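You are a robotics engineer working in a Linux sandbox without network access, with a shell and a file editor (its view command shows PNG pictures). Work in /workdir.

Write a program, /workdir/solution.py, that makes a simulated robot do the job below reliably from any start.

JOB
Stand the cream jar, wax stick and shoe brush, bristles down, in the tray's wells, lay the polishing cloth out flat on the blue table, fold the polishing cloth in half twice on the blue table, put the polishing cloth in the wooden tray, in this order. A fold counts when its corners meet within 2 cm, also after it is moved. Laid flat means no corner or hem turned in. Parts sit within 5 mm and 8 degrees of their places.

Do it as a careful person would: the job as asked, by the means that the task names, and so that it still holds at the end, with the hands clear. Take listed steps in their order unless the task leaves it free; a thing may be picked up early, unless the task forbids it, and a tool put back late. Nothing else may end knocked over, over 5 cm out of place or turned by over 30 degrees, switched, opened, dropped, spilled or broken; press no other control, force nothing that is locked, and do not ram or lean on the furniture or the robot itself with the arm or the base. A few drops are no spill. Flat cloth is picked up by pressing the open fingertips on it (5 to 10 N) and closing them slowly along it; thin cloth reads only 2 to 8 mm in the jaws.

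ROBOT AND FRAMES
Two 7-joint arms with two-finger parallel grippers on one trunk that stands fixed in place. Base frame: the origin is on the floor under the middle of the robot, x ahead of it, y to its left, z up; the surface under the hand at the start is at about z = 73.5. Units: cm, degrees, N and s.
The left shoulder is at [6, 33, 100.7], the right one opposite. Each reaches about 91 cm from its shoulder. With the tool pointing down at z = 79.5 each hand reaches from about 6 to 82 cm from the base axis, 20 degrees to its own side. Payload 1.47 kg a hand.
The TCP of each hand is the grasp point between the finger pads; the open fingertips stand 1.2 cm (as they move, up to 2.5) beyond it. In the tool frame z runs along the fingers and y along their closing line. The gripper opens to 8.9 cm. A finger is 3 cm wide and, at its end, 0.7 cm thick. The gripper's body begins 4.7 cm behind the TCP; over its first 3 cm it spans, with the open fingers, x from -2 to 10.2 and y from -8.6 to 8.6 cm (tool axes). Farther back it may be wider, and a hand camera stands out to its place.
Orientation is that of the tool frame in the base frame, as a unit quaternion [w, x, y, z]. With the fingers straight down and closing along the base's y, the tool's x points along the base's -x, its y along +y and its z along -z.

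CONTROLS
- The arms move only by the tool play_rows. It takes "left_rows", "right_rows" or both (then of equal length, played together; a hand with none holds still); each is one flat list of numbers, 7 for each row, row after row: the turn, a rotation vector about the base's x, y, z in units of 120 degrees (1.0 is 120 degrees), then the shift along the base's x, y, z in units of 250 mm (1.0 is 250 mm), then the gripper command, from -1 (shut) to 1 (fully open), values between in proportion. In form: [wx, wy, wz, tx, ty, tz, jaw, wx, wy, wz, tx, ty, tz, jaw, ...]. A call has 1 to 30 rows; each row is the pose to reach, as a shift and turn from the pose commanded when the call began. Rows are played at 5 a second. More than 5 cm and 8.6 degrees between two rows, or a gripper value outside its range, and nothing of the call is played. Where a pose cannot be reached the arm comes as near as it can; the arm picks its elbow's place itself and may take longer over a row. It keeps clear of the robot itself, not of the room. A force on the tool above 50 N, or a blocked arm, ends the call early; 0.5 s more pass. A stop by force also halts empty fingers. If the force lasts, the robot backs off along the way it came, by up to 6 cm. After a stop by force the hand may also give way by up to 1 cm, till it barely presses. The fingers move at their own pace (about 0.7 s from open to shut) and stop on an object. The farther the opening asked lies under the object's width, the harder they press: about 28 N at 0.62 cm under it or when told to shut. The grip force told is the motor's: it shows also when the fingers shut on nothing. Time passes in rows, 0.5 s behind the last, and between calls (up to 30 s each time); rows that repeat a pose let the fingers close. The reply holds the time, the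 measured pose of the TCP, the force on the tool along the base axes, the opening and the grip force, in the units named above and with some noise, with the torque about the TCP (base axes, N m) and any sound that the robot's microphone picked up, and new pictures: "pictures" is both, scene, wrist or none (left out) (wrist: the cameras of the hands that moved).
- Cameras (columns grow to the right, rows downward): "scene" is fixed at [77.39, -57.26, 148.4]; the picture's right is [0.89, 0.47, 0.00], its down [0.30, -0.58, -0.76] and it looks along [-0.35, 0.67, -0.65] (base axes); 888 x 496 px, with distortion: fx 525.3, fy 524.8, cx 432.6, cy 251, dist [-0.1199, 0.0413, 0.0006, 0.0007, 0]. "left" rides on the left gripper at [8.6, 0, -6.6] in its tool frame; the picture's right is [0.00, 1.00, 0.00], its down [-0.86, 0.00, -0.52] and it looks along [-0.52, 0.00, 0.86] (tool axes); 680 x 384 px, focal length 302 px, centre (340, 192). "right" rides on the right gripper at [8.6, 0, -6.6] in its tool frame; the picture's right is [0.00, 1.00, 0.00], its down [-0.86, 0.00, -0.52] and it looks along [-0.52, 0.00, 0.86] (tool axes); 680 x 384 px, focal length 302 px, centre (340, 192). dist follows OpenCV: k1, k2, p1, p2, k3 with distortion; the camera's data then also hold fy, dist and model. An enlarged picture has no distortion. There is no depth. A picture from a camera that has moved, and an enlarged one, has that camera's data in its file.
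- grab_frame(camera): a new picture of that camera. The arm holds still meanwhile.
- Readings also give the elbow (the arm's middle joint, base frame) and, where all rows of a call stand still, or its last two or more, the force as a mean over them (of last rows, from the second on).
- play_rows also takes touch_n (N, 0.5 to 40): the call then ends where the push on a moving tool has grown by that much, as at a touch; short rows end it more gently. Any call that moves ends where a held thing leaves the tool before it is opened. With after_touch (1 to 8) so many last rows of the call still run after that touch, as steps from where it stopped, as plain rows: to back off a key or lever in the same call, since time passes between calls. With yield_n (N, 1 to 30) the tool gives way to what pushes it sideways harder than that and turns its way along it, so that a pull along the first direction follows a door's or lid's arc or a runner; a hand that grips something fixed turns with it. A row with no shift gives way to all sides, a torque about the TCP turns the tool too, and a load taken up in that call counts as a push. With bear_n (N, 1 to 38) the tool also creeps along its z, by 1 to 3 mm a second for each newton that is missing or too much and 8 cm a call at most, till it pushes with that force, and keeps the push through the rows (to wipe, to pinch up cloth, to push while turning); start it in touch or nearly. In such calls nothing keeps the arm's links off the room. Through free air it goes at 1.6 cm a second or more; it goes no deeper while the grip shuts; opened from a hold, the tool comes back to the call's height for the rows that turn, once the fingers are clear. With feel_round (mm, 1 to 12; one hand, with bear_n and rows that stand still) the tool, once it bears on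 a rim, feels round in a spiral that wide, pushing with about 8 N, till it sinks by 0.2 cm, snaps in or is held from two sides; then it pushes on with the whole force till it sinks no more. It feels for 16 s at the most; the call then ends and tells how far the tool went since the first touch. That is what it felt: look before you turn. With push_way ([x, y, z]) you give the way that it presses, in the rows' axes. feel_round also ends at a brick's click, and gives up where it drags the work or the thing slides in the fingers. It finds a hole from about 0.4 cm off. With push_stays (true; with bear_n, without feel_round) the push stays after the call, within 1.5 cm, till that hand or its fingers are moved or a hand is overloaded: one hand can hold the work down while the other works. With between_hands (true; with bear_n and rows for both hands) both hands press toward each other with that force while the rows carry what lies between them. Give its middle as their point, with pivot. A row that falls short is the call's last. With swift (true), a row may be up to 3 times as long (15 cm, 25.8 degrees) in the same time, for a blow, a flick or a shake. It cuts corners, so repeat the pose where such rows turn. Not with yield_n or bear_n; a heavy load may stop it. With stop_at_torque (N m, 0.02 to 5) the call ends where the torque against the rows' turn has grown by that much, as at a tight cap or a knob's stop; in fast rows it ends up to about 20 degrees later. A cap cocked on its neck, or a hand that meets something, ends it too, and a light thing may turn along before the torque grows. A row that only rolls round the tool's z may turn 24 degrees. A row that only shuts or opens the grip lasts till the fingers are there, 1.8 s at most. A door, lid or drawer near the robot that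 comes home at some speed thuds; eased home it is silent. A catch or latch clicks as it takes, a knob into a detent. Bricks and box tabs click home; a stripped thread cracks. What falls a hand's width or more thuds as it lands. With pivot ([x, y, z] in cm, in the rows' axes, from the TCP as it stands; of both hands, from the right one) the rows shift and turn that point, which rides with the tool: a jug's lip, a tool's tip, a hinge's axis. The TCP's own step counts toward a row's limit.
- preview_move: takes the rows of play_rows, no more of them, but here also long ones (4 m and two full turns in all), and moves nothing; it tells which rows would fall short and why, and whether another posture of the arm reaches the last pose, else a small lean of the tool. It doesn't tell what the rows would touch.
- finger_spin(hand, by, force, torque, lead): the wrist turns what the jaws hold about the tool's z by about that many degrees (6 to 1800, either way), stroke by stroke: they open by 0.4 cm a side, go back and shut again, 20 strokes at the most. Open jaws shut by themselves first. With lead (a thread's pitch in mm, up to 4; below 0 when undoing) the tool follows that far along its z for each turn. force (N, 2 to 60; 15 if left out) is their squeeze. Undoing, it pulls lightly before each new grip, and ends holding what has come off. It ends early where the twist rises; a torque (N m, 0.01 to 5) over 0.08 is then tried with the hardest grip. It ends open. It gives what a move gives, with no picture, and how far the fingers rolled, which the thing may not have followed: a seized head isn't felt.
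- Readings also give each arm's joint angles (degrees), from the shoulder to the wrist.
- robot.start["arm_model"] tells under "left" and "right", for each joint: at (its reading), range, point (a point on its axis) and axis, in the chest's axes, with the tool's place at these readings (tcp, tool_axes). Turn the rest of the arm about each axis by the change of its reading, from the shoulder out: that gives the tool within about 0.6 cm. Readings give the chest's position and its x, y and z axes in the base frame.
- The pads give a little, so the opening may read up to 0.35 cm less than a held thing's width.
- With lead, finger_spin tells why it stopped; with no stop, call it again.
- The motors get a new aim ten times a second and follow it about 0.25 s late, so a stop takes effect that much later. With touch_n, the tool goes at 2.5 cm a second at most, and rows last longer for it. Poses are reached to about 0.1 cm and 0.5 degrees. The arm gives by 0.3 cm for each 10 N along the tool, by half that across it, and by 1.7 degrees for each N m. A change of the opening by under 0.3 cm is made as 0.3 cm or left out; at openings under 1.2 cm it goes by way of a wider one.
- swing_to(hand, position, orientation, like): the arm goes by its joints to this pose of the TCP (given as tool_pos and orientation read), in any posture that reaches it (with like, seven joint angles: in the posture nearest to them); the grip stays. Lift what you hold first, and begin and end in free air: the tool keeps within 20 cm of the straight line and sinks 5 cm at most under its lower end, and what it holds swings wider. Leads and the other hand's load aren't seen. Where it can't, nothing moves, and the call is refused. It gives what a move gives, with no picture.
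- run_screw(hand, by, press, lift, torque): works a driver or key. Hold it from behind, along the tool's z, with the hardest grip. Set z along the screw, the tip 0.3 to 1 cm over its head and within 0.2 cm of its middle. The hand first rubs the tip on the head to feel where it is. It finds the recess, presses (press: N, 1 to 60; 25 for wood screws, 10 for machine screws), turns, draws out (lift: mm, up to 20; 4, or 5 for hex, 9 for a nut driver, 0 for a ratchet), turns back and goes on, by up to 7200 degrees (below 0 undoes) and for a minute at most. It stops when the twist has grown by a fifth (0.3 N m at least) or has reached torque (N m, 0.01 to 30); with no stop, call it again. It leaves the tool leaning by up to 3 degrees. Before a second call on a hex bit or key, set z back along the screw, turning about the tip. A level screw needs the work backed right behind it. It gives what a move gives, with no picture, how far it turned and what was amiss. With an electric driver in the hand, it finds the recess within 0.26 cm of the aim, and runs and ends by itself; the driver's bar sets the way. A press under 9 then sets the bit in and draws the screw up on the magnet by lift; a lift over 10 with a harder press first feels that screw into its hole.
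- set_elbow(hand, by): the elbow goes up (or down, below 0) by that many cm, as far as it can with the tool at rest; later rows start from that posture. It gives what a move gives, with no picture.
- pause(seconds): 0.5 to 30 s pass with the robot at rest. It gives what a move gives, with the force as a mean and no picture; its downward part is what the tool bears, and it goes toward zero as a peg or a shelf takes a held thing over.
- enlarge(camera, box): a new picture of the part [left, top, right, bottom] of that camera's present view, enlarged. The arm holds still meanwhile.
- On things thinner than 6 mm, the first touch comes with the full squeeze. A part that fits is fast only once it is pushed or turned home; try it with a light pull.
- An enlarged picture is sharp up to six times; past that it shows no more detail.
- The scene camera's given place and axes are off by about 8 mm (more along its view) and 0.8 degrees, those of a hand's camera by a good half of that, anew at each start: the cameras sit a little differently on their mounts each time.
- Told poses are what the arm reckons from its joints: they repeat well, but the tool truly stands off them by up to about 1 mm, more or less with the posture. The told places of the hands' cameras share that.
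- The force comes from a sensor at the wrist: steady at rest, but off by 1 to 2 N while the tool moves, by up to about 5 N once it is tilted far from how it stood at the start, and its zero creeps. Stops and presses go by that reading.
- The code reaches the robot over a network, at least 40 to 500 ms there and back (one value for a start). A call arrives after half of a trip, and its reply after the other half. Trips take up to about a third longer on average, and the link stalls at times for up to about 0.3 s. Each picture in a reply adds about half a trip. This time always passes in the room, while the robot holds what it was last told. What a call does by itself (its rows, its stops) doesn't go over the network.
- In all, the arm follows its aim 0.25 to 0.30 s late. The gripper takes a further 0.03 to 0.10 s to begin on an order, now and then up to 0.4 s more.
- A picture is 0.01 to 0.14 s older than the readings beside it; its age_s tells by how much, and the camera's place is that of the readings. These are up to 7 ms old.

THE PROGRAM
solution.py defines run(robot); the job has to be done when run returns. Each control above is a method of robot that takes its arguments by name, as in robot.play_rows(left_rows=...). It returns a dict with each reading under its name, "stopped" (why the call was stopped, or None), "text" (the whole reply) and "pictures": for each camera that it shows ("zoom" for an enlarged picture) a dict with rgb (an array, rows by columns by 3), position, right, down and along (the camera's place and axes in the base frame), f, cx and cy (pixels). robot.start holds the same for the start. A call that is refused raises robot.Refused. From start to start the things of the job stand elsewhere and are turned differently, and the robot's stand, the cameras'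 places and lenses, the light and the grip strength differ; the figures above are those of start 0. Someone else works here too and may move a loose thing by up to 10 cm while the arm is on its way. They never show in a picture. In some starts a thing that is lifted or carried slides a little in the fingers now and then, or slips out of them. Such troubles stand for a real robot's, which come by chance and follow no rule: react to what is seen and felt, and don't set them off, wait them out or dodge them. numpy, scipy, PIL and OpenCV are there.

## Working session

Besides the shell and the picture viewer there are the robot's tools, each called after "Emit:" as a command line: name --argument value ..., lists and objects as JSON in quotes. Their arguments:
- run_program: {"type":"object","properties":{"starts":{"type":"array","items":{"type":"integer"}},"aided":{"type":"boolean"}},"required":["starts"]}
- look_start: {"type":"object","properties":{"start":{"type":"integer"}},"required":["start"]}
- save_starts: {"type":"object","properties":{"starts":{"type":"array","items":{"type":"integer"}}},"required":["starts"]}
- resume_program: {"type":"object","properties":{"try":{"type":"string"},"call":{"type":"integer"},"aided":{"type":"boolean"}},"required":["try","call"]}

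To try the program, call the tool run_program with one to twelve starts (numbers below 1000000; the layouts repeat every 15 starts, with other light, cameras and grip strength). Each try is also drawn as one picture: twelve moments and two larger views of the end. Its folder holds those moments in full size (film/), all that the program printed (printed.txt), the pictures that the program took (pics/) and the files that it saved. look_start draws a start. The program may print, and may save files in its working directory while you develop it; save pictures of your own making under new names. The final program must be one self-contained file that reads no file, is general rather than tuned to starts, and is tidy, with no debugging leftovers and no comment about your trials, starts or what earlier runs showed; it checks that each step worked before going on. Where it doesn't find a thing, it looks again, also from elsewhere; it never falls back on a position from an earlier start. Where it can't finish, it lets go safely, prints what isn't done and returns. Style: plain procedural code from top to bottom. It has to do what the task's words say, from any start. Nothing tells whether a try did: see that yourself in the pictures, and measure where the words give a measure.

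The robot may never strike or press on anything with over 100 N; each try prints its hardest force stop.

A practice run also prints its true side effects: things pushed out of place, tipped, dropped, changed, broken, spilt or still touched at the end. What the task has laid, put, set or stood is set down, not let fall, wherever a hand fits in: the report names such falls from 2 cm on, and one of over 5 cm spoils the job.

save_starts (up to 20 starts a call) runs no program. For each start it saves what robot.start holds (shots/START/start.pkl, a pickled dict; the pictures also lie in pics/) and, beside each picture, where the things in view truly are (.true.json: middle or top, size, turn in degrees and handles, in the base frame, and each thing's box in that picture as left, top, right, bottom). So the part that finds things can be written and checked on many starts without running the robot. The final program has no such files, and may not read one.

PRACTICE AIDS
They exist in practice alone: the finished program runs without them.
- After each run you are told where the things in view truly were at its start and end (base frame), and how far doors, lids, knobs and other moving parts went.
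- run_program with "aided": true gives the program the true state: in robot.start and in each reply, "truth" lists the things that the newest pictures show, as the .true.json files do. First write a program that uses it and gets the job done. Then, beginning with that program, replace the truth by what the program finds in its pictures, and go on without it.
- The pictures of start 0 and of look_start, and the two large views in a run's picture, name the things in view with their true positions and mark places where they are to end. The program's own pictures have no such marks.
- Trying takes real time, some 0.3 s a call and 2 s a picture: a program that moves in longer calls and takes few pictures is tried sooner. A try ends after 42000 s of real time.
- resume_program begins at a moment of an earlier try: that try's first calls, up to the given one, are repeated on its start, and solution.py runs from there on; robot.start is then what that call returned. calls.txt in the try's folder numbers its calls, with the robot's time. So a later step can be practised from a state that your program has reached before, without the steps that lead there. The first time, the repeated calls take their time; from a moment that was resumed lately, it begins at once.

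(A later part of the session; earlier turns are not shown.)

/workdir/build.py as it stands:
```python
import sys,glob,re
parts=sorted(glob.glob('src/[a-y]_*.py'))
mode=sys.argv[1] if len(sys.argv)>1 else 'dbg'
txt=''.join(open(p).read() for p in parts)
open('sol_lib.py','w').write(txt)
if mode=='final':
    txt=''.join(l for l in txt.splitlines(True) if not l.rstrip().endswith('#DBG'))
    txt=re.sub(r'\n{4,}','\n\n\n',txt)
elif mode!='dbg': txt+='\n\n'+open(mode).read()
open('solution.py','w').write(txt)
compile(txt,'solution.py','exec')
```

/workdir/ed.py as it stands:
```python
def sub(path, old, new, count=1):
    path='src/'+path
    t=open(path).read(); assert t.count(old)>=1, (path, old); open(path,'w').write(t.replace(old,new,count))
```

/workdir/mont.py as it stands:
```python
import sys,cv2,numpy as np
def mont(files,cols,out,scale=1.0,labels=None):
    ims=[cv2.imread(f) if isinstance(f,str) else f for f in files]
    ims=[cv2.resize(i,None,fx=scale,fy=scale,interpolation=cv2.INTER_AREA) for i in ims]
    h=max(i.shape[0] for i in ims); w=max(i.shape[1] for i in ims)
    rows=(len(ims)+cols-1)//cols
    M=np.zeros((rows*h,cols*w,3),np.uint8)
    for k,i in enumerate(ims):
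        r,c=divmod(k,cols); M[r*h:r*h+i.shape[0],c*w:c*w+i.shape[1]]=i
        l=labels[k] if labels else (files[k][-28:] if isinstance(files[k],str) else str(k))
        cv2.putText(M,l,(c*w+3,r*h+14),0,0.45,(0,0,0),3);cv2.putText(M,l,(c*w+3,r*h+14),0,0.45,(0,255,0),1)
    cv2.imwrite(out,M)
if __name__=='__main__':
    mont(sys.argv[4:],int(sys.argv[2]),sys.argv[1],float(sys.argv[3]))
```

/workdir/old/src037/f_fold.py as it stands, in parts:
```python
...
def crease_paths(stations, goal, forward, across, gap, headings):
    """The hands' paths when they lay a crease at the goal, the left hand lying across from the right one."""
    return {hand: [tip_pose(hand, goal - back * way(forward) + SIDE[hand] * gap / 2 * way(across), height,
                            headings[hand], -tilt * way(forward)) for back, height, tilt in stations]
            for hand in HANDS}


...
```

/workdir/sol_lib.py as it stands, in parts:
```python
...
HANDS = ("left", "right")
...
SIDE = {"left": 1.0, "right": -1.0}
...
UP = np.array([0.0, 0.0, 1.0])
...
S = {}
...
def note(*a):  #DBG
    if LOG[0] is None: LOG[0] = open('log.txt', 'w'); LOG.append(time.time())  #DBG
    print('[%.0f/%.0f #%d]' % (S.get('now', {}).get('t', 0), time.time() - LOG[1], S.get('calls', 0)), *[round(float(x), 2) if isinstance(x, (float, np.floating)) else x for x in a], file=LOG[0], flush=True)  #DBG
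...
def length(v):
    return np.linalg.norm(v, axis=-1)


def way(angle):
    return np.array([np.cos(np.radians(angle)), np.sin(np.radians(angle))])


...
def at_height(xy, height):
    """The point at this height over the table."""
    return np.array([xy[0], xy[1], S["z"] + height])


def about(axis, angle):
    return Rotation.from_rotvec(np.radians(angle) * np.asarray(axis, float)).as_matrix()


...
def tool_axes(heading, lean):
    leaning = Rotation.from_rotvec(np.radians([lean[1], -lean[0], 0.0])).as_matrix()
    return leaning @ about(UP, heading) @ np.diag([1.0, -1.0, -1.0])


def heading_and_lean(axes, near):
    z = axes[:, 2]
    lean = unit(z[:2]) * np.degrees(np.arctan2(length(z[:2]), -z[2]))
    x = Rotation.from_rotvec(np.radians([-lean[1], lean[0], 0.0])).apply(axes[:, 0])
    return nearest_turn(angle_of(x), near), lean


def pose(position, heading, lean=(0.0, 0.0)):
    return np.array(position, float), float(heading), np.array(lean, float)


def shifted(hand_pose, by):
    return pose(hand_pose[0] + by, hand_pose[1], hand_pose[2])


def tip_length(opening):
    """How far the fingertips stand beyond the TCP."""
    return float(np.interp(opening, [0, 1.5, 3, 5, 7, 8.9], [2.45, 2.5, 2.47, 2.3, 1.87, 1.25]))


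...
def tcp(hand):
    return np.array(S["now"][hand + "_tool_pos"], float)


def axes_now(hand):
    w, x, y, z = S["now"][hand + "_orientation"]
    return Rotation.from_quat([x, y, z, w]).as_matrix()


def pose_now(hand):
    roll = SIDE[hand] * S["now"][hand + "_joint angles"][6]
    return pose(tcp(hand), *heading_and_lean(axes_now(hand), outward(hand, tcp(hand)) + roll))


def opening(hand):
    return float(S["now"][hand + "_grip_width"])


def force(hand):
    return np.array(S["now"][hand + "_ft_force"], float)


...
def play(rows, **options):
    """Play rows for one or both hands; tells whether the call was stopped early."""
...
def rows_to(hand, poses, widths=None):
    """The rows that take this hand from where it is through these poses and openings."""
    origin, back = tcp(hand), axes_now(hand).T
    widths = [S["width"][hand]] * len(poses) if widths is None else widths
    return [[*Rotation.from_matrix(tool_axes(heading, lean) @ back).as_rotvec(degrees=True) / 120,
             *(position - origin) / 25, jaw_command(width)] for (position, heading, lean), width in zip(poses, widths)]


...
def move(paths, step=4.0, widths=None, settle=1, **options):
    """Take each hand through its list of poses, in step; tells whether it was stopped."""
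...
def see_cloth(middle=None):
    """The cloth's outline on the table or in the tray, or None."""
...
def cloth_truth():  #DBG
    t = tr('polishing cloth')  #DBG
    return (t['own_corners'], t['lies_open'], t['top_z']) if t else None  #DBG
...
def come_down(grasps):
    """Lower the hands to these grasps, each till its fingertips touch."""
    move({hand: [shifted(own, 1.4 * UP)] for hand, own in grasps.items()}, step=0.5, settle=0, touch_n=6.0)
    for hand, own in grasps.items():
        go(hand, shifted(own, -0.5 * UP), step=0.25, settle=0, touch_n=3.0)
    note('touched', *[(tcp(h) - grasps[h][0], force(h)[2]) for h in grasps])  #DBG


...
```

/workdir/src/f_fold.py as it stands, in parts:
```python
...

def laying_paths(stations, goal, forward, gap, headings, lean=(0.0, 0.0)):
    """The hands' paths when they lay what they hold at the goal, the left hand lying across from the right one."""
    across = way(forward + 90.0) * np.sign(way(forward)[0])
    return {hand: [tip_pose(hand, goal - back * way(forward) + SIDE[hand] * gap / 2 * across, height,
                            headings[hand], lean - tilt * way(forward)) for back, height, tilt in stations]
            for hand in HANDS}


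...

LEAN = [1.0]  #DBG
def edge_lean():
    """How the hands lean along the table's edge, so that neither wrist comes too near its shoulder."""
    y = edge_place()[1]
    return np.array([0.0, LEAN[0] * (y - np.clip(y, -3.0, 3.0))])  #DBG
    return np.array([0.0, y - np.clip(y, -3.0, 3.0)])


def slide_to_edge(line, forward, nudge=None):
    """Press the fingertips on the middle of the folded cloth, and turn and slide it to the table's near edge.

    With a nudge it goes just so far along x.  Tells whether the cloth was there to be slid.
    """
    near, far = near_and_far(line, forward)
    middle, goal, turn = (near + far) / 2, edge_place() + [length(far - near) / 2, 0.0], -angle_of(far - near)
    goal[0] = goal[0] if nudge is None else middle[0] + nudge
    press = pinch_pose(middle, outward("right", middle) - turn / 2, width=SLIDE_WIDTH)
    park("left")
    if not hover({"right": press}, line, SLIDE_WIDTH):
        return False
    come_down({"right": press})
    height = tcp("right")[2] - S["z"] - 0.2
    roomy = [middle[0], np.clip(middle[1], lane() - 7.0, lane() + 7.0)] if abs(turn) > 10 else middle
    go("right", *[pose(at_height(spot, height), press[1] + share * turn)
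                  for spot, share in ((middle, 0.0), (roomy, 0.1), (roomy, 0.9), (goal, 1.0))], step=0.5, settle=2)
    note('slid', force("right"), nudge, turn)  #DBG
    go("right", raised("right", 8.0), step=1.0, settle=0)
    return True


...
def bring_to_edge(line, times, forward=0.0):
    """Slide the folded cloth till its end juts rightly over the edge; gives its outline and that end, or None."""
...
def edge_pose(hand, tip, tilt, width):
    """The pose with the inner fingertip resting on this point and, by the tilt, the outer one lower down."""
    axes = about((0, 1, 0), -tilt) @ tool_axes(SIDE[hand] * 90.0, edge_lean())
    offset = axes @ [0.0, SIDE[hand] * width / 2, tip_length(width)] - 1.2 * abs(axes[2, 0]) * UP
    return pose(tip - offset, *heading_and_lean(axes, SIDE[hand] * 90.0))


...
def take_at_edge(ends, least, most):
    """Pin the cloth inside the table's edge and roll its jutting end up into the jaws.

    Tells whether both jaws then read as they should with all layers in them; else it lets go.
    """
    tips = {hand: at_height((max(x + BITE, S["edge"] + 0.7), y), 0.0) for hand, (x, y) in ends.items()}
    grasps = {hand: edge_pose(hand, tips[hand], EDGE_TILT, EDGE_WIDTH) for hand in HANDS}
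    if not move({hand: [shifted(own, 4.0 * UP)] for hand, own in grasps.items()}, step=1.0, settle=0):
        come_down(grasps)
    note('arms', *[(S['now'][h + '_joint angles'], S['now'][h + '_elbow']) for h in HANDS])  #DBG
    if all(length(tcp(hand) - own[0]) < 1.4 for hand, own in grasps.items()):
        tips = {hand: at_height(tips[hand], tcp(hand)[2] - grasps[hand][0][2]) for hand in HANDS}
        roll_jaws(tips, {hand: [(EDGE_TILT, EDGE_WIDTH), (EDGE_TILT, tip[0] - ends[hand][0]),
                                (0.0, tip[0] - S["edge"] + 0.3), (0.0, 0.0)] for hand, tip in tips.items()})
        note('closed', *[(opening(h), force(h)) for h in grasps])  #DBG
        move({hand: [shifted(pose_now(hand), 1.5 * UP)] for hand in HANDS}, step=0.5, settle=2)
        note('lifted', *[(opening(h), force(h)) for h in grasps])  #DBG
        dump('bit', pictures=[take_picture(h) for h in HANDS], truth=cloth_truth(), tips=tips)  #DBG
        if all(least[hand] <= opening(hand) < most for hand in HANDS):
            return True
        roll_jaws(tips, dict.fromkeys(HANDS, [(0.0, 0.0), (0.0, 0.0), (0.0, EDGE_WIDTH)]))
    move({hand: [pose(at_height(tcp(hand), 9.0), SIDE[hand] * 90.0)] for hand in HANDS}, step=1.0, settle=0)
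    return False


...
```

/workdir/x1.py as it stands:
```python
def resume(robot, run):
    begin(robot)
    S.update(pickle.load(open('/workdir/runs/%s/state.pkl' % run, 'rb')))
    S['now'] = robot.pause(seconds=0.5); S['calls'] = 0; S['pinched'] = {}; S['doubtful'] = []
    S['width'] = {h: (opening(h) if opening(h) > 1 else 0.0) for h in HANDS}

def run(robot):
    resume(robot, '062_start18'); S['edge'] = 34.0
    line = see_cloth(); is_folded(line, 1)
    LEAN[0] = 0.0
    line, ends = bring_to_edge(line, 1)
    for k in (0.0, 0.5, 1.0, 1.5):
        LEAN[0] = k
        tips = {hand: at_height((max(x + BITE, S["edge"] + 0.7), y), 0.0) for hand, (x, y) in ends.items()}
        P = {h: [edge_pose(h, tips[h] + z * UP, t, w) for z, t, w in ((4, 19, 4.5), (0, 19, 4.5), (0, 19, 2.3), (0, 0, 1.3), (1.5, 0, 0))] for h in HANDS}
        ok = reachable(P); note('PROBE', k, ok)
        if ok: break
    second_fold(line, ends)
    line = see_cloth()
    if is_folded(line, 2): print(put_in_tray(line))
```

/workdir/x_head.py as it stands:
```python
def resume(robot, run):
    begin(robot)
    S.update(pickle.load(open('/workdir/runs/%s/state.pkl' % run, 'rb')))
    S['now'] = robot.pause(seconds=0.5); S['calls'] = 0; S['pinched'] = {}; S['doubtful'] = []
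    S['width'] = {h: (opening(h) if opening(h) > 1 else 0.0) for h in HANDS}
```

```bash
cd /workdir && sed -n '/^def edge_pose2/,/^def inhand/p' runs/063_start18/solution.py; ls runs/0[3-6]*/cu_* | sed 's/.*runs.//' | grep -E "_0\.[0-9]+_" | awk -F_ '{print $1,$4,$5,$6}' | tr '\n' ';' | cut -c1-3500; python3 mont.py tmp/a.png 4 0.5 runs/063_start18/cu_00* runs/063_start18/cu_01*
```

```text
def edge_pose2(hand, y, x, height, tilt, width):
    axes = about((0, 1, 0), -tilt) @ tool_axes(SIDE[hand] * 90.0, edge_lean())
    offset = axes @ [0.0, -SIDE[hand] * width / 2, tip_length(width)] - 1.2 * abs(axes[2, 0]) * UP
    return pose(at_height((S["edge"] + x, y + SIDE[hand] * HANDS_APART / 2), height) - offset, *heading_and_lean(axes, SIDE[hand] * 90.0))

def roll2(y, stages):
    steps = np.vstack([np.linspace(a, b, 6)[1:] for a, b in zip(stages, stages[1:])] + [stages[-1]] * 2)
    S["width"].update(dict.fromkeys(HANDS, stages[-1][3]))
    play({hand: rows_to(hand, [edge_pose2(hand, y, *step) for step in steps], steps[:, 3]) for hand in HANDS})

def inhand(tag):
031 scooped 0.08 0.png;031 down 0.08 0.png;032 scooped 0.24 5.png;032 down 0.24 6.png;033 c 0.64 9;033 l 0.43 4;033 c 0.24 28;033 l 0.24 28;034 u 0.92 0;034 c 0.24 28;034 l 0.24 28;034 c 0.43 27;034 l 0.43 28;034 c 0.24 28;034 l 0.24 28;034 c 0.24 28;034 l 0.24 28;035 c 0.52 6;035 l 0.52 6;035 h 0.52 6;036 c 0.43 28;036 l 0.43 28;036 h 0.43 28;040 r.15 0.80 20;040 r0 0.48 28;040 r.3 0.80 14;040 w6r.15 0.41 28;040 r1.1 0.84 27;040 r.6 0.64 10;042 both1.1 0.80 28;042 lead1.1 0.48 28;044 l 0.20 28;044 h 0.20 28;045 w5b 0.52 7;045 w5c 0.48 6;045 w7b 0.48 7;045 w7c 0.48 6;046 d 0.92 28;046 dl 0.84 21;046 e 0.28 12;046 f 0.28 11;048 A3 0.28 7;048 ALL 0.28 12;048 AL 0.28 7;048 B3 0.00 22;048 BLL 0.24 28;048 BL 0.00 22;049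 l 0.28 20;049 m0 0.28 19;049 e0 0.28 20;049 m1 0.28 20;049 e1 0.28 20;049 m2 0.28 19;049 e2 0.28 20;051 d 0.76 22;051 l 0.48 28;051 ll 0.36 28;051 h 0.48 28;051 hl 0.36 28;051 e 0.48 28;052 l 0.41 27;052 ll 0.41 28;052 hl 0.41 27;052 e 0.41 28;063 a04 0.90 12;063 a0l 0.64 5;063 a0r 0.90 11;063 a1l 0.61 4;063 a1r 0.38 28;063 a2l 0.35 28;063 a2r 0.29 28;064 a1l 0.35 28;064 a1r 0.29 5;064 a2l 0.19 28;064 a2r 0.29 5;
```

View /workdir/tmp/a.png

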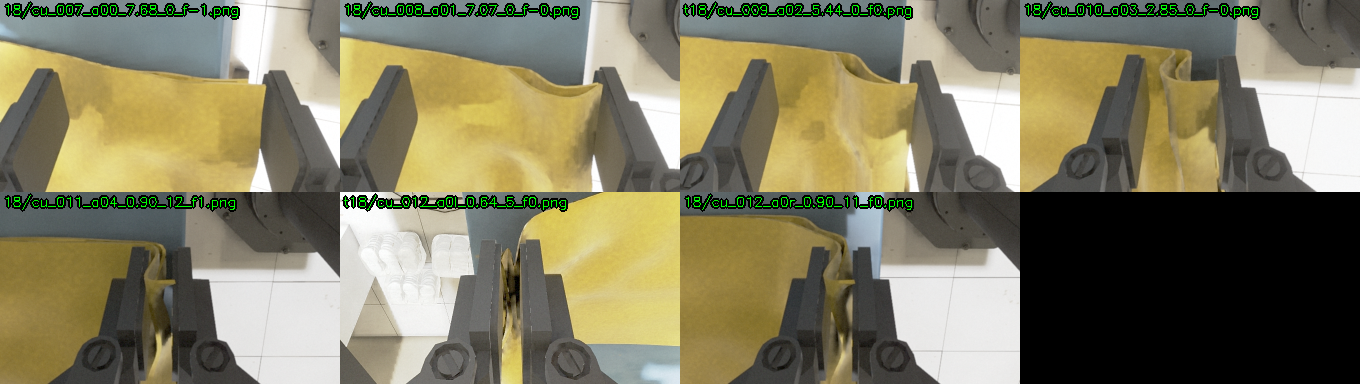

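```bash
cd /workdir && grep -h "lifted ('" runs/062_*/log.txt | grep -oE "'[a-z]+', [0-9.]+, [0-9.]+" | awk -F', ' '{print $2":"int($3)}' | sort | uniq -c | awk '{printf "%s x%s; ",$2,$1}'; echo; cat xl5.py | head -40; grep -h "closed\|lifted" runs/048*/log.txt runs/049*/log.txt | cut -c1-200
```

```text
0.0:18 x1; 0.0:19 x1; 0.0:22 x4; 0.15:27 x1; 0.16:28 x2; 0.24:23 x4; 0.24:24 x2; 0.24:25 x3; 0.24:27 x24; 0.24:28 x19; 0.25:22 x1; 0.25:25 x2; 0.25:27 x5; 0.25:28 x2; 0.26:11 x1; 0.26:23 x1; 0.26:25 x1; 0.26:26 x3; 0.26:27 x8; 0.26:28 x2; 0.27:28 x1; 0.27:4 x1; 0.28:12 x1; 0.28:24 x1; 0.28:27 x1; 0.28:28 x2; 0.29:11 x1; 0.29:25 x1; 0.29:26 x1; 0.2:23 x1; 0.2:24 x1; 0.2:27 x4; 0.2:28 x1; 0.31:27 x1; 0.32:25 x1; 0.32:27 x1; 0.32:28 x3; 0.32:8 x1; 0.35:27 x1; 0.36:24 x1; 0.36:26 x1; 0.36:27 x2; 0.36:28 x1; 0.41:27 x1; 0.41:28 x1; 0.43:3 x1; 0.44:27 x1; 0.44:28 x1; 0.45:27 x1; 0.51:4 x1; 0.53:4 x1; 0.56:3 x2; 0.61:7 x1; 0.6:17 x1; 0.6:4 x1; 0.71:6 x1; 0.84:20 x1; 1.0:27 x1; 1.21:27 x1; 
def edge_pose2(hand, y, x, height, tilt, width):
    axes = about((0, 1, 0), -tilt) @ tool_axes(SIDE[hand] * 90.0, edge_lean())
    offset = axes @ [0.0, -SIDE[hand] * width / 2, tip_length(width)] - 1.2 * abs(axes[2, 0]) * UP
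    return pose(at_height((S["edge"] + x, y + SIDE[hand] * HANDS_APART / 2), height) - offset, *heading_and_lean(axes, SIDE[hand] * 90.0))

def roll2(y, stages):
    steps = np.vstack([np.linspace(a, b, 6)[1:] for a, b in zip(stages, stages[1:])] + [stages[-1]] * 2)
    S["width"].update(dict.fromkeys(HANDS, stages[-1][3]))
    play({hand: rows_to(hand, [edge_pose2(hand, y, *step) for step in steps], steps[:, 3]) for hand in HANDS})

def inhand(tag):
    snap(tag); c = np.array(cloth_truth()[0])
    note('INHAND', tag, opening('left'), opening('right'), *[c[i] - tcp(h) - 2.45 * axes_now(h)[:, 2] for i in range(4) for h in HANDS if length(c[i] - tcp(h)) < 6])

def trial(line, stages, shots=False, tag=''):
    near, _ = near_and_far(line); y = near[1]
    first = {h: edge_pose2(h, y, *stages[0]) for h in HANDS}
    hover({h: edge_pose2(h, y, -2.0, -2.0, 0.0, stages[0][3]) for h in HANDS}, line, stages[0][3])
    move({h: [shifted(p, 2.5 * UP), p] for h, p in first.items()}, step=0.5, touch_n=6.0)
    note('arms', *[(S['now'][h + '_joint angles'], tcp(h) - first[h][0]) for h in HANDS])
    if shots:
        for i in range(len(stages) - 1):
            roll2(y, stages[i:i + 2]); edgeshot('right', tag + str(i)); inhand(str(i))
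    else:
        roll2(y, stages)
    note('closed', *[(opening(h), force(h)) for h in HANDS])
    move({hand: [shifted(pose_now(hand), [1.0, 0, 2.5])] for hand in HANDS}, step=0.5, settle=2)
    inhand(tag); edgeshot('right', tag + 'r'); edgeshot('left', tag + 'l')
    move({h: [edge_pose2(h, y, 1.5, 0.6, 0.0, 0.0)] for h in HANDS}, step=0.5)
    set_jaws(dict.fromkeys(HANDS, 2.5), wait=1)
    move({h: [edge_pose2(h, y, -4.0, 0.8, 0.0, 2.5), edge_pose2(h, y, -2.0, 8.0, 0.0, 2.5)] for h in HANDS}, step=0.7, settle=0)
[451/72 #19] closed (0.28, array([-1.2,  0. ,  4.8])) (0.28, array([-1.4,  0.1,  8.9]))
[453/81 #20] lifted (0.28, array([0.4, 0. , 0.2])) (0.28, array([0.2, 0.5, 0.1]))
```

```bash
cd /workdir && python3 - <<'EOF'
import cv2,numpy as np
from mont import mont
R='runs/071_start18/pics/'
ims=[];L=[]
for n in ('268_right','277_right','324_left','333_left','334_right','339_left'):
    im=cv2.imread(R+n+'.png')[100:340,220:460]
    ims.append(cv2.resize((255*(im/255.)**0.6).astype('u1'),None,fx=1.8,fy=1.8,interpolation=cv2.INTER_CUBIC));L.append(n)
mont(ims,3,'tmp/a.png',1,L)
ims=[cv2.imread(R+n+'_zoom.png') for n in ('251','293','294','321','352','353')]
print([i.shape for i in ims])
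mont([cv2.resize(i,None,fx=430/max(i.shape),fy=430/max(i.shape),interpolation=cv2.INTER_AREA) for i in ims],3,'tmp/b.png',1)
EOF
cat runs/071_start18/pics/293_zoom.json runs/071_start18/pics/291_left.json
```

```text
[(384, 680, 3), (384, 680, 3), (384, 680, 3), (384, 680, 3), (384, 680, 3), (384, 680, 3)]
{"position": [52.08, -7.81, 113.63], "right": [0.002, -1.0, 0.001], "down": [-1.0, -0.002, 0.0027], "along": [-0.0027, -0.001, -1.0], "f": 798.9, "cx": 296.3, "cy": 92.7, "age_s": 0.018}{"position": [52.07, -7.82, 113.65], "right": [0.0019, -1.0, 0.0012], "down": [-1.0, -0.0019, 0.0024], "along": [-0.0024, -0.0012, -1.0], "f": 301.7, "cx": 340.0, "cy": 192.0, "age_s": 0.046}
```

View /workdir/tmp/a.png

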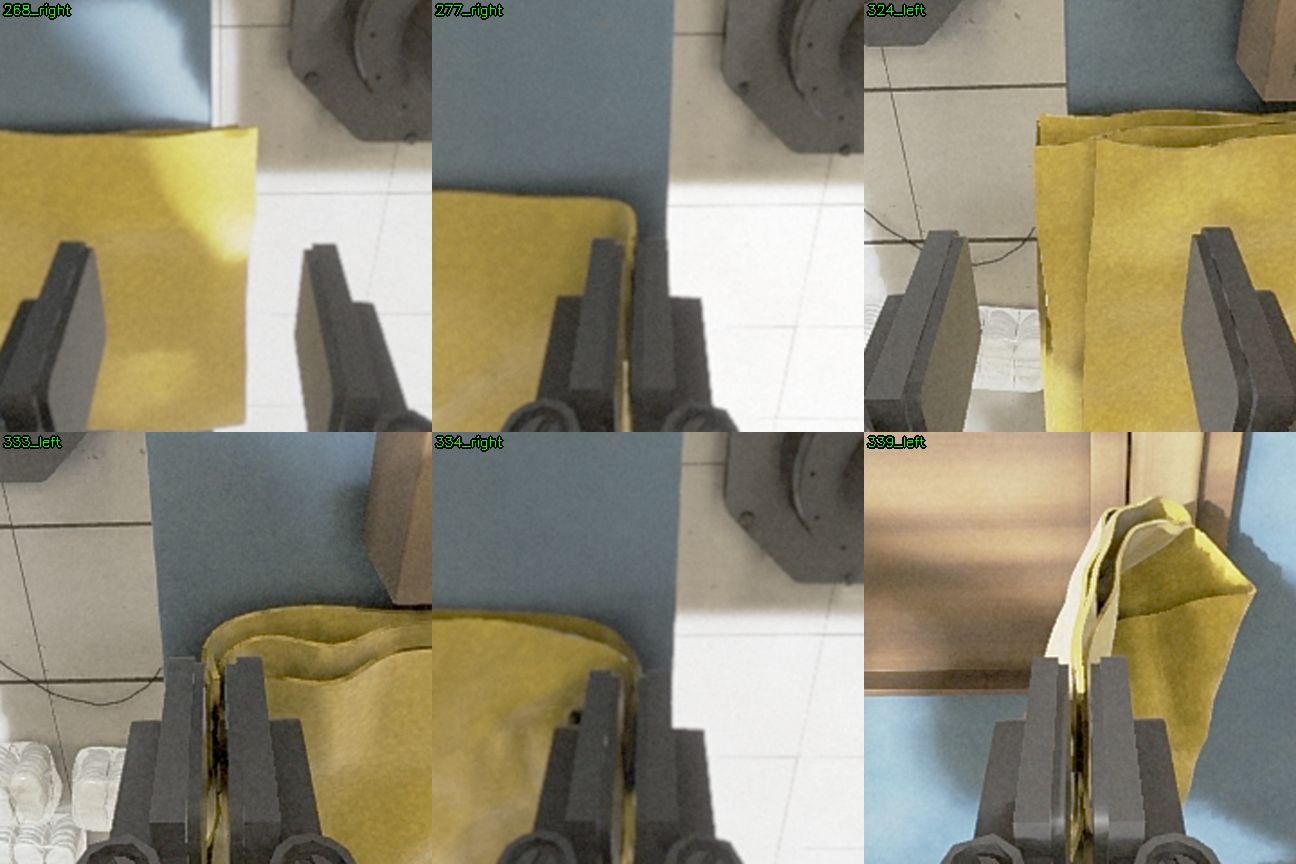

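View /workdir/tmp/b.png

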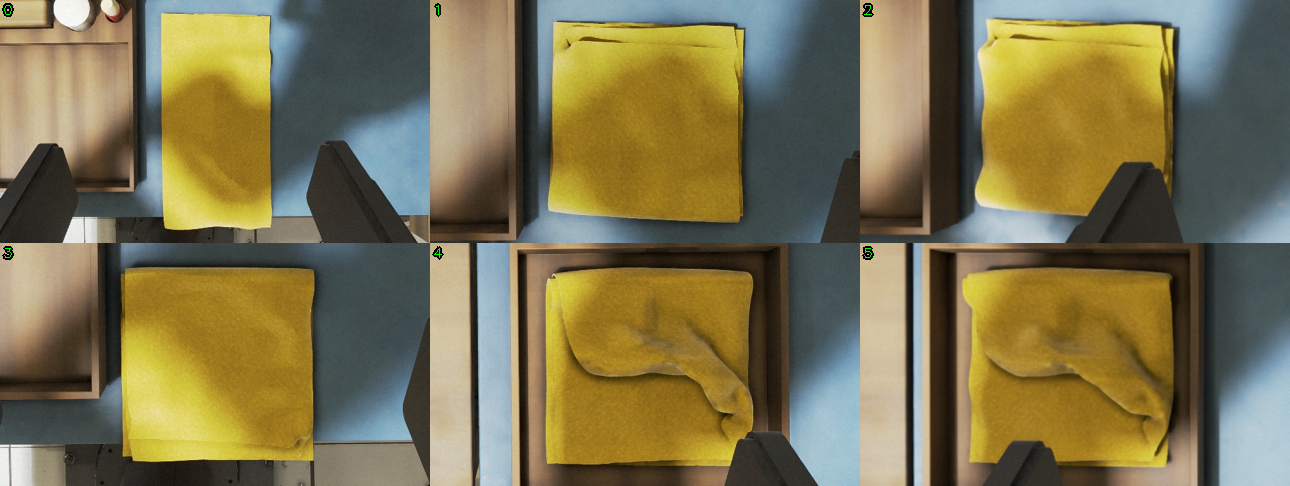

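```bash
cd /workdir && cat > /tmp/e2.py <<'EOF'
import sys,re; sys.path.insert(0,'/workdir')
from ed import sub
s=open('src/f_fold.py').read()
a=s.index('LEAN = [1.0]'); b=s.index('def slide_to_edge')
s=s[:a]+s[b:]
s=s.replace('tool_axes(SIDE[hand] * 90.0, edge_lean())','tool_axes(SIDE[hand] * 90.0, (0.0, 0.0))').replace(', edge_lean())',')')
s=s.replace('def laying_paths(stations, goal, forward, gap, headings, lean=(0.0, 0.0)):','def laying_paths(stations, goal, forward, gap, headings):').replace('lean - tilt * way(forward)','-tilt * way(forward)')
s=s.replace('''    axes = about((0, 1, 0), -tilt) @ tool_axes(SIDE[hand] * 90.0, (0.0, 0.0))
    offset = axes @ [0.0, SIDE[hand] * width / 2, tip_length(width)] - 1.2 * abs(axes[2, 0]) * UP
    return pose(tip - offset, *heading_and_lean(axes, SIDE[hand] * 90.0))
''','''    turned = SIDE[hand] * 90.0, (tilt, 0.0)
    return pose(tip - tool_axes(*turned) @ [0.0, SIDE[hand] * width / 2, tip_length(width)], *turned)
''')
s=s.replace("*[(opening(h), force(h)) for h in grasps])","*[(opening(h), force(h), S['now'][h + '_grip_force']) for h in grasps])")
open('src/f_fold.py','w').write(s)
EOF
python3 /tmp/e2.py; cat > xl7.py <<'EOF'
def edgeshot(hand, tag):
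    r = S['robot'].enlarge(camera=hand, box=[240, 170, 440, 300])
    im = (255 * (r['pictures']['zoom']['rgb'][:, 140:540, ::-1] / 255.) ** 0.6).astype(np.uint8)
    cv2.imwrite('cu_%03d_%s.png' % (S['calls'], tag), im)
def inhand(tag):
    S['truth'] = S['robot'].grab_frame(camera='right').get('truth', []); c = np.array(cloth_truth()[0])
    note('INHAND', tag, *['%.2f/%dN/z%d' % (opening(h), S['now'][h + '_grip_force'], force(h)[2]) for h in HANDS], *[((c[i] - [34, 0, 73.5])[[0, 2]].round(1), round(float(2.45 - (c[i] - tcp(h)) @ axes_now(h)[:, 2]), 1)) for i in range(4) for h in HANDS if length(c[i] - tcp(h)) < 6])
def counter():
    import os
    for k in range(1000):
        try: os.close(os.open('/workdir/tmp/cnt_%d' % k, os.O_CREAT | os.O_EXCL)); return k
        except FileExistsError: pass
def trial(ends, b, stages, shots=False):
    """stages: (tilt, width, dx, dz)"""
    tips = {hand: at_height((x + b, y), 0.0) for hand, (x, y) in ends.items()}
    stages = [tuple(s) + (0.0, 0.0)[len(s) - 2:] for s in stages]
    grasps = {hand: edge_pose(hand, tips[hand], *stages[0][:2]) for hand in HANDS}
    move({hand: [shifted(own, 4.0 * UP)] for hand, own in grasps.items()}, step=2.0, settle=0, widths=dict.fromkeys(HANDS, stages[0][1]))
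    come_down(grasps); inhand('down')
    tips = {hand: at_height(tips[hand], tcp(hand)[2] - grasps[hand][0][2]) for hand in HANDS}
    for k, (a, e) in enumerate(zip(stages, stages[1:])):
        steps = np.vstack([np.linspace(a, e, max(5, int(abs(a[0] - e[0]) / 6) + 2))[1:], e])
        S["width"].update(dict.fromkeys(HANDS, e[1]))
        play({h: rows_to(h, [edge_pose(h, tips[h] + [s[2], 0, s[3]], *s[:2]) for s in steps], steps[:, 1]) for h in HANDS})
        inhand(str(e[:2]))
        if shots: edgeshot('right', str(k))
    move({hand: [shifted(pose_now(hand), [0.3, 0, 2.5])] for hand in HANDS}, step=0.8, settle=1); inhand('lift')
EOF
cat x_head.py xl7.py > x1.py; cat >> x1.py <<'EOF'
V = [(2.35, [(19, 4.5), (19, 2.35), (10, 1.85), (0, 1.3), (0, 0.65), (0, 0)]),
     (2.35, [(19, 4.5), (19, 1.85), (19, 1.35), (0, 1.35), (0, 0.65), (0, 0)]),
     (2.35, [(19, 4.5), (19, 1.75), (0, 1.4), (-25, 1.0), (8, 1.0), (8, 0)]),
     (3.0, [(24, 4.5), (24, 2.4), (8, 1.9), (8, 1.0), (8, 0)])]
def run(robot):
    resume(robot, '062_start18'); S['edge'] = 34.0; k = counter(); note('VAR', V[k]); S['zoomed'] = None
    global zooms; zooms = lambda l: None
    line, ends = bring_to_edge(see_cloth(), 1)
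    trial(ends, *V[k], shots=True)
EOF
rm -f tmp/cnt_*; python3 build.py x1.py
```

```text
(no output)
```

Emit:
resume_program --try "062_start18" --call 204 --aided true

```text
start 18: the program ran to its end; ended at 524 s after 39 calls; force stops 0; side effects: care cloth is still touched; picture: runs/072_start18/film.png
truly, at the start (base frame, cm): shoe brush middle [75.7, -3.3, 75.2], turned -40.0 degrees; cream jar middle [71.9, -20.2, 75.5], turned 167.0 degrees; wax stick middle [52.4, -11.0, 76.4], turned 103.0 degrees; polishing cloth middle [67.2, -18.1, 75.4], its own corners [[65.7, -7.0, 73.6], [68.6, -16.3, 73.6], [76.6, -29.5, 74.0], [58.5, -17.2, 73.7]], 29% lying open; blue table top [59.0, -9.5, 73.5], turned 0.0 degrees; wooden tray top [48.5, 10.0, 74.1], turned -90.0 degrees; ninth strap end middle [58.6, -48.8, 82.3], turned to 125.0 degrees (shut 0.0, open 125.0); first strap end middle [62.2, -48.3, 82.2], turned to 125.0 degrees (shut 0.0, open 125.0); second strap end middle [64.5, -48.3, 82.2], turned to 125.0 degrees (shut 0.0, open 125.0); eighth strap end middle [58.6, -55.2, 82.3], turned to 125.0 degrees (shut 0.0, open 125.0); third strap end middle [67.0, -48.7, 82.2], turned to 125.0 degrees (shut 0.0, open 125.0); seventh strap end middle [62.9, -55.6, 82.2], turned to 125.0 degrees (shut 0.0, open 125.0); moulded upper middle [61.2, -52.1, 78.1], turned 0.0 degrees; sixth strap end middle [65.4, -55.2, 82.2], turned to 125.0 degrees (shut 0.0, open 125.0); fourth strap end middle [68.9, -51.2, 82.2], turned to 125.0 degrees (shut 0.0, open 125.0); fifth strap end middle [67.5, -53.8, 82.2], turned to 125.0 degrees (shut 0.0, open 125.0)
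truly, at the end (base frame, cm): shoe brush middle [61.7, 14.7, 75.8], turned -90.0 degrees; cream jar middle [61.8, 7.1, 76.1], turned -119.0 degrees; wax stick middle [61.8, 2.1, 77.0], turned 14.0 degrees; polishing cloth middle [47.6, -9.4, 74.0], its own corners [[61.8, -16.2, 73.6], [33.2, -15.8, 74.4], [35.2, -16.4, 77.3], [61.7, -16.5, 74.2]], 47% lying open; blue table top [59.0, -9.5, 73.5], turned 0.0 degrees; wooden tray top [48.5, 10.0, 74.1], turned -90.0 degrees; wooden tray middle [52.0, 10.0, 74.8], turned -90.0 degrees; small punch middle [35.4, 30.0, 76.5], turned -90.0 degrees; small punch middle [39.8, 30.0, 76.5], turned -90.0 degrees; small punch middle [44.2, 30.0, 76.5], turned -90.0 degrees; medium punch middle [48.6, 30.0, 76.5], turned -90.0 degrees; punch rack middle [42.0, 32.0, 74.6], turned -90.0 degrees; medium punch middle [33.2, 34.0, 76.5], turned -90.0 degrees; medium punch middle [37.6, 34.0, 76.5], turned -90.0 degrees; large punch middle [42.0, 34.0, 76.5], turned -90.0 degrees; medium punch middle [46.4, 34.0, 76.5], turned -90.0 degrees
truly, parts that move: ninth strap end turns from 0 (shut) to 125 (open) degrees: 125 at the start, 125 to 125 on the way, 125 at the end; first strap end turns from 0 (shut) to 125 (open) degrees: 125 at the start, 125 to 125 on the way, 125 at the end; second strap end turns from 0 (shut) to 125 (open) degrees: 125 at the start, 125 to 125 on the way, 125 at the end; eighth strap end turns from 0 (shut) to 125 (open) degrees: 125 at the start, 125 to 125 on the way, 125 at the end; third strap end turns from 0 (shut) to 125 (open) degrees: 125 at the start, 125 to 125 on the way, 125 at the end; seventh strap end turns from 0 (shut) to 125 (open) degrees: 125 at the start, 125 to 125 on the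 way, 125 at the end; sixth strap end turns from 0 (shut) to 125 (open) degrees: 125 at the start, 125 to 125 on the way, 125 at the end; fourth strap end turns from 0 (shut) to 125 (open) degrees: 125 at the start, 125 to 125 on the way, 125 at the end
```

```bash
cd /workdir; ls tmp/cnt_*; grep -h "VAR\|INHAND\|!!" runs/072*/log.txt | sed 's/array//g' | cut -c1-170
```

```text
tmp/cnt_0
[465/0 #0] VAR (2.35, [(19, 4.5), (19, 2.35), (10, 1.85), (0, 1.3), (0, 0.65), (0, 0)])
[507/60 #20] INHAND down 4.51/0N/z1 4.54/0N/z0 (([-0.7,  0. ]), 0.4) (([-1.3,  0.3]), 0.9)
[509/71 #21] INHAND (19, 2.35) 2.37/0N/z1 2.40/0N/z1 (([-0.7,  0. ]), 0.3) (([-1.3,  0.3]), 0.8)
[512/88 #22] INHAND (10, 1.85) 1.79/0N/z2 1.89/0N/z8 (([-0.5,  0. ]), 0.0) (([-0.6,  1.2]), 1.2)
[515/108 #23] INHAND (0, 1.3) 1.02/0N/z3 1.12/0N/z8 (([-0.6,  0. ]), -0.3) (([-0.1,  1.6]), 1.3)
[518/129 #24] INHAND (0, 0.65) 0.64/0N/z3 0.67/1N/z9 (([-0.6,  0. ]), -0.3) (([0.8, 1.5]), 1.2)
[521/152 #25] INHAND (0, 0) 0.29/17N/z4 0.38/17N/z14 (([-0.1,  0.1]), -0.2) (([1.1, 1.5]), 1.2)
[524/171 #26] INHAND lift 0.29/16N/z0 0.19/11N/z0 (([-0.8,  0.9]), -1.6) (([1.2, 3.8]), 1.3)
```

Emit:
resume_program --try "062_start18" --call 204 --aided true

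```text
start 18: the program ran to its end; ended at 533 s after 39 calls; force stops 0; side effects: care cloth is still touched; picture: runs/073_start18/film.png
truly, at the start (base frame, cm): shoe brush middle [75.7, -3.3, 75.2], turned -40.0 degrees; cream jar middle [71.9, -20.2, 75.5], turned 167.0 degrees; wax stick middle [52.4, -11.0, 76.4], turned 103.0 degrees; polishing cloth middle [67.2, -18.1, 75.4], its own corners [[65.7, -7.0, 73.6], [68.6, -16.3, 73.6], [76.6, -29.5, 74.0], [58.5, -17.2, 73.7]], 29% lying open; blue table top [59.0, -9.5, 73.5], turned 0.0 degrees; wooden tray top [48.5, 10.0, 74.1], turned -90.0 degrees; ninth strap end middle [58.6, -48.8, 82.3], turned to 125.0 degrees (shut 0.0, open 125.0); first strap end middle [62.2, -48.3, 82.2], turned to 125.0 degrees (shut 0.0, open 125.0); second strap end middle [64.5, -48.3, 82.2], turned to 125.0 degrees (shut 0.0, open 125.0); eighth strap end middle [58.6, -55.2, 82.3], turned to 125.0 degrees (shut 0.0, open 125.0); third strap end middle [67.0, -48.7, 82.2], turned to 125.0 degrees (shut 0.0, open 125.0); seventh strap end middle [62.9, -55.6, 82.2], turned to 125.0 degrees (shut 0.0, open 125.0); moulded upper middle [61.2, -52.1, 78.1], turned 0.0 degrees; sixth strap end middle [65.4, -55.2, 82.2], turned to 125.0 degrees (shut 0.0, open 125.0); fourth strap end middle [68.9, -51.2, 82.2], turned to 125.0 degrees (shut 0.0, open 125.0); fifth strap end middle [67.5, -53.8, 82.2], turned to 125.0 degrees (shut 0.0, open 125.0)
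truly, at the end (base frame, cm): shoe brush middle [61.7, 14.7, 75.8], turned -90.0 degrees; cream jar middle [61.8, 7.1, 76.1], turned -119.0 degrees; wax stick middle [61.8, 2.1, 77.0], turned 14.0 degrees; polishing cloth middle [47.6, -9.4, 73.9], its own corners [[61.8, -16.3, 73.6], [33.2, -15.3, 73.7], [35.1, -16.4, 77.3], [61.7, -16.6, 74.2]], 48% lying open; blue table top [59.0, -9.5, 73.5], turned 0.0 degrees; wooden tray top [48.5, 10.0, 74.1], turned -90.0 degrees; wooden tray middle [52.0, 10.0, 74.8], turned -90.0 degrees; small punch middle [35.4, 30.0, 76.5], turned -90.0 degrees; small punch middle [39.8, 30.0, 76.5], turned -90.0 degrees; small punch middle [44.2, 30.0, 76.5], turned -90.0 degrees; medium punch middle [48.6, 30.0, 76.5], turned -90.0 degrees; punch rack middle [42.0, 32.0, 74.6], turned -90.0 degrees; medium punch middle [33.2, 34.0, 76.5], turned -90.0 degrees; medium punch middle [37.6, 34.0, 76.5], turned -90.0 degrees; large punch middle [42.0, 34.0, 76.5], turned -90.0 degrees; medium punch middle [46.4, 34.0, 76.5], turned -90.0 degrees
truly, parts that move: ninth strap end turns from 0 (shut) to 125 (open) degrees: 125 at the start, 125 to 125 on the way, 125 at the end; first strap end turns from 0 (shut) to 125 (open) degrees: 125 at the start, 125 to 125 on the way, 125 at the end; second strap end turns from 0 (shut) to 125 (open) degrees: 125 at the start, 125 to 125 on the way, 125 at the end; eighth strap end turns from 0 (shut) to 125 (open) degrees: 125 at the start, 125 to 125 on the way, 125 at the end; third strap end turns from 0 (shut) to 125 (open) degrees: 125 at the start, 125 to 125 on the way, 125 at the end; seventh strap end turns from 0 (shut) to 125 (open) degrees: 125 at the start, 125 to 125 on the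 way, 125 at the end; sixth strap end turns from 0 (shut) to 125 (open) degrees: 125 at the start, 125 to 125 on the way, 125 at the end; fourth strap end turns from 0 (shut) to 125 (open) degrees: 125 at the start, 125 to 125 on the way, 125 at the end
```

```bash
cd /workdir && touch tmp/cnt_2; grep -h "VAR\|INHAND\|!!" runs/073*/log.txt | sed 's/array//g' | cut -c1-170
```

```text
[465/0 #0] VAR (2.35, [(19, 4.5), (19, 1.85), (19, 1.35), (0, 1.35), (0, 0.65), (0, 0)])
[505/57 #20] INHAND down 4.51/0N/z0 4.54/0N/z0 (([-0.7,  0. ]), 0.5) (([-1.3,  0.3]), 1.0)
[507/68 #21] INHAND (19, 1.85) 1.66/1N/z1 1.73/1N/z2 (([-0.5,  0. ]), 0.2) (([-0.9,  0.5]), 0.8)
[511/91 #22] INHAND (19, 1.35) 1.15/2N/z4 1.25/0N/z5 (([0.2, 0.1]), 0.1) (([-0.5,  1.3]), 1.5)
[514/111 #23] INHAND (0, 1.35) 1.09/0N/z5 1.15/0N/z6 (([0. , 0.1]), -0.2) (([-0.1,  1.6]), 1.3)
[518/131 #24] INHAND (0, 0.65) 0.90/11N/z4 0.67/0N/z7 (([0.1, 0.1]), -0.2) (([0.8, 1.5]), 1.2)
[530/221 #25] INHAND (0, 0) 0.80/18N/z7 0.29/13N/z10 (([0.5, 0.1]), -0.2) (([1. , 1.5]), 1.2)
[532/236 #26] INHAND lift 0.19/28N/z0 0.19/10N/z0 (([-0.8,  0.2]), -2.4) (([1.1, 3.8]), 1.2)
```

Emit:
resume_program --try "062_start18" --call 204 --aided true

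```text
start 18: the program ran to its end; ended at 525 s after 42 calls; force stops 0; side effects: care cloth is still touched; picture: runs/074_start18/film.png
truly, at the start (base frame, cm): shoe brush middle [75.7, -3.3, 75.2], turned -40.0 degrees; cream jar middle [71.9, -20.2, 75.5], turned 167.0 degrees; wax stick middle [52.4, -11.0, 76.4], turned 103.0 degrees; polishing cloth middle [67.2, -18.1, 75.4], its own corners [[65.7, -7.0, 73.6], [68.6, -16.3, 73.6], [76.6, -29.5, 74.0], [58.5, -17.2, 73.7]], 29% lying open; blue table top [59.0, -9.5, 73.5], turned 0.0 degrees; wooden tray top [48.5, 10.0, 74.1], turned -90.0 degrees; ninth strap end middle [58.6, -48.8, 82.3], turned to 125.0 degrees (shut 0.0, open 125.0); first strap end middle [62.2, -48.3, 82.2], turned to 125.0 degrees (shut 0.0, open 125.0); second strap end middle [64.5, -48.3, 82.2], turned to 125.0 degrees (shut 0.0, open 125.0); eighth strap end middle [58.6, -55.2, 82.3], turned to 125.0 degrees (shut 0.0, open 125.0); third strap end middle [67.0, -48.7, 82.2], turned to 125.0 degrees (shut 0.0, open 125.0); seventh strap end middle [62.9, -55.6, 82.2], turned to 125.0 degrees (shut 0.0, open 125.0); moulded upper middle [61.2, -52.1, 78.1], turned 0.0 degrees; sixth strap end middle [65.4, -55.2, 82.2], turned to 125.0 degrees (shut 0.0, open 125.0); fourth strap end middle [68.9, -51.2, 82.2], turned to 125.0 degrees (shut 0.0, open 125.0); fifth strap end middle [67.5, -53.8, 82.2], turned to 125.0 degrees (shut 0.0, open 125.0)
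truly, at the end (base frame, cm): shoe brush middle [61.7, 14.7, 75.8], turned -90.0 degrees; cream jar middle [61.8, 7.1, 76.1], turned -119.0 degrees; wax stick middle [61.8, 2.1, 77.0], turned 14.0 degrees; polishing cloth middle [47.3, -8.8, 74.0], its own corners [[61.6, -16.2, 73.6], [32.4, -14.5, 73.1], [32.0, -13.7, 73.3], [61.3, -16.6, 74.1]], 48% lying open; blue table top [59.0, -9.5, 73.5], turned 0.0 degrees; wooden tray top [48.5, 10.0, 74.1], turned -90.0 degrees; wooden tray middle [52.0, 10.0, 74.8], turned -90.0 degrees; small punch middle [35.4, 30.0, 76.5], turned -90.0 degrees; small punch middle [39.8, 30.0, 76.5], turned -90.0 degrees; small punch middle [44.2, 30.0, 76.5], turned -90.0 degrees; medium punch middle [48.6, 30.0, 76.5], turned -90.0 degrees; punch rack middle [42.0, 32.0, 74.6], turned -90.0 degrees; medium punch middle [37.6, 34.0, 76.5], turned -90.0 degrees; medium punch middle [33.2, 34.0, 76.5], turned -90.0 degrees; large punch middle [42.0, 34.0, 76.5], turned -90.0 degrees; medium punch middle [46.4, 34.0, 76.5], turned -90.0 degrees
truly, parts that move: ninth strap end turns from 0 (shut) to 125 (open) degrees: 125 at the start, 125 to 125 on the way, 125 at the end; first strap end turns from 0 (shut) to 125 (open) degrees: 125 at the start, 125 to 125 on the way, 125 at the end; second strap end turns from 0 (shut) to 125 (open) degrees: 125 at the start, 125 to 125 on the way, 125 at the end; eighth strap end turns from 0 (shut) to 125 (open) degrees: 125 at the start, 125 to 125 on the way, 125 at the end; third strap end turns from 0 (shut) to 125 (open) degrees: 125 at the start, 125 to 125 on the way, 125 at the end; seventh strap end turns from 0 (shut) to 125 (open) degrees: 125 at the start, 125 to 125 on the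 way, 125 at the end; sixth strap end turns from 0 (shut) to 125 (open) degrees: 125 at the start, 125 to 125 on the way, 125 at the end; fourth strap end turns from 0 (shut) to 125 (open) degrees: 125 at the start, 125 to 125 on the way, 125 at the end
```

```bash
cd /workdir && grep -h "VAR\|INHAND\|!!" runs/074*/log.txt | sed 's/array//g' | cut -c1-170; python3 mont.py tmp/a.png 5 0.65 runs/072*/cu_* runs/073*/cu_* runs/074*/cu_*
```

```text
[465/0 #0] VAR (3.0, [(24, 4.5), (24, 2.4), (8, 1.9), (8, 1.0), (8, 0)])
[499/44 #18]    !! right hand out of reach, approached as far as the arm can: row 2 (row 2: the arm would meet the robot's body; short by 0.4 cm and 0.0 degrees)
[500/45 #19]    !! right hand out of reach, approached as far as the arm can: row 1 (row 1: the arm would meet the robot's body; short by 0.9 cm and 0.0 degrees)
[502/46 #20]    !! right hand out of reach, approached as far as the arm can: row 1 (row 1: the arm would meet the robot's body; short by 0.7 cm and 0.0 degrees)
[503/47 #21]    !! right hand out of reach, approached as far as the arm can: row 1 (row 1: the arm would meet the robot's body; short by 0.7 cm and 0.0 degrees)
[507/58 #23]    !! right hand out of reach, approached as far as the arm can: row 3 (row 3: the arm would meet the robot's body; short by 0.4 cm and 0.0 degrees)
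[508/62 #24]    !! right hand out of reach, approached as far as the arm can: row 1 (row 1: the arm would meet the robot's body; short by 0.7 cm and 0.0 degrees)
[510/66 #25]    !! right hand out of reach, approached as far as the arm can: row 1 (row 1: the arm would meet the robot's body; short by 0.5 cm and 0.0 degrees)
[511/70 #26]    !! right hand out of reach, approached as far as the arm can: row 1 (row 1: the arm would meet the robot's body; short by 0.5 cm and 0.0 degrees)
[511/72 #26] INHAND down 4.51/0N/z1 4.51/0N/z-1 (([-0.7,  0. ]), -2.0) (([-1.3, -0.1]), -1.9)
[513/80 #27] INHAND (24, 2.4) 2.37/0N/z1 2.40/0N/z-1 (([-1. , -0.2]), -2.1) (([-1.6, -0.2]), -1.9)
[516/95 #28] INHAND (8, 1.9) 1.79/0N/z2 1.79/0N/z0
[519/107 #29] INHAND (8, 1.0) 1.02/1N/z3 0.99/0N/z0
[522/124 #30] INHAND (8, 0) 0.29/11N/z3 0.00/22N/z0
[524/144 #31] INHAND lift 0.29/11N/z0 0.00/22N/z0
```

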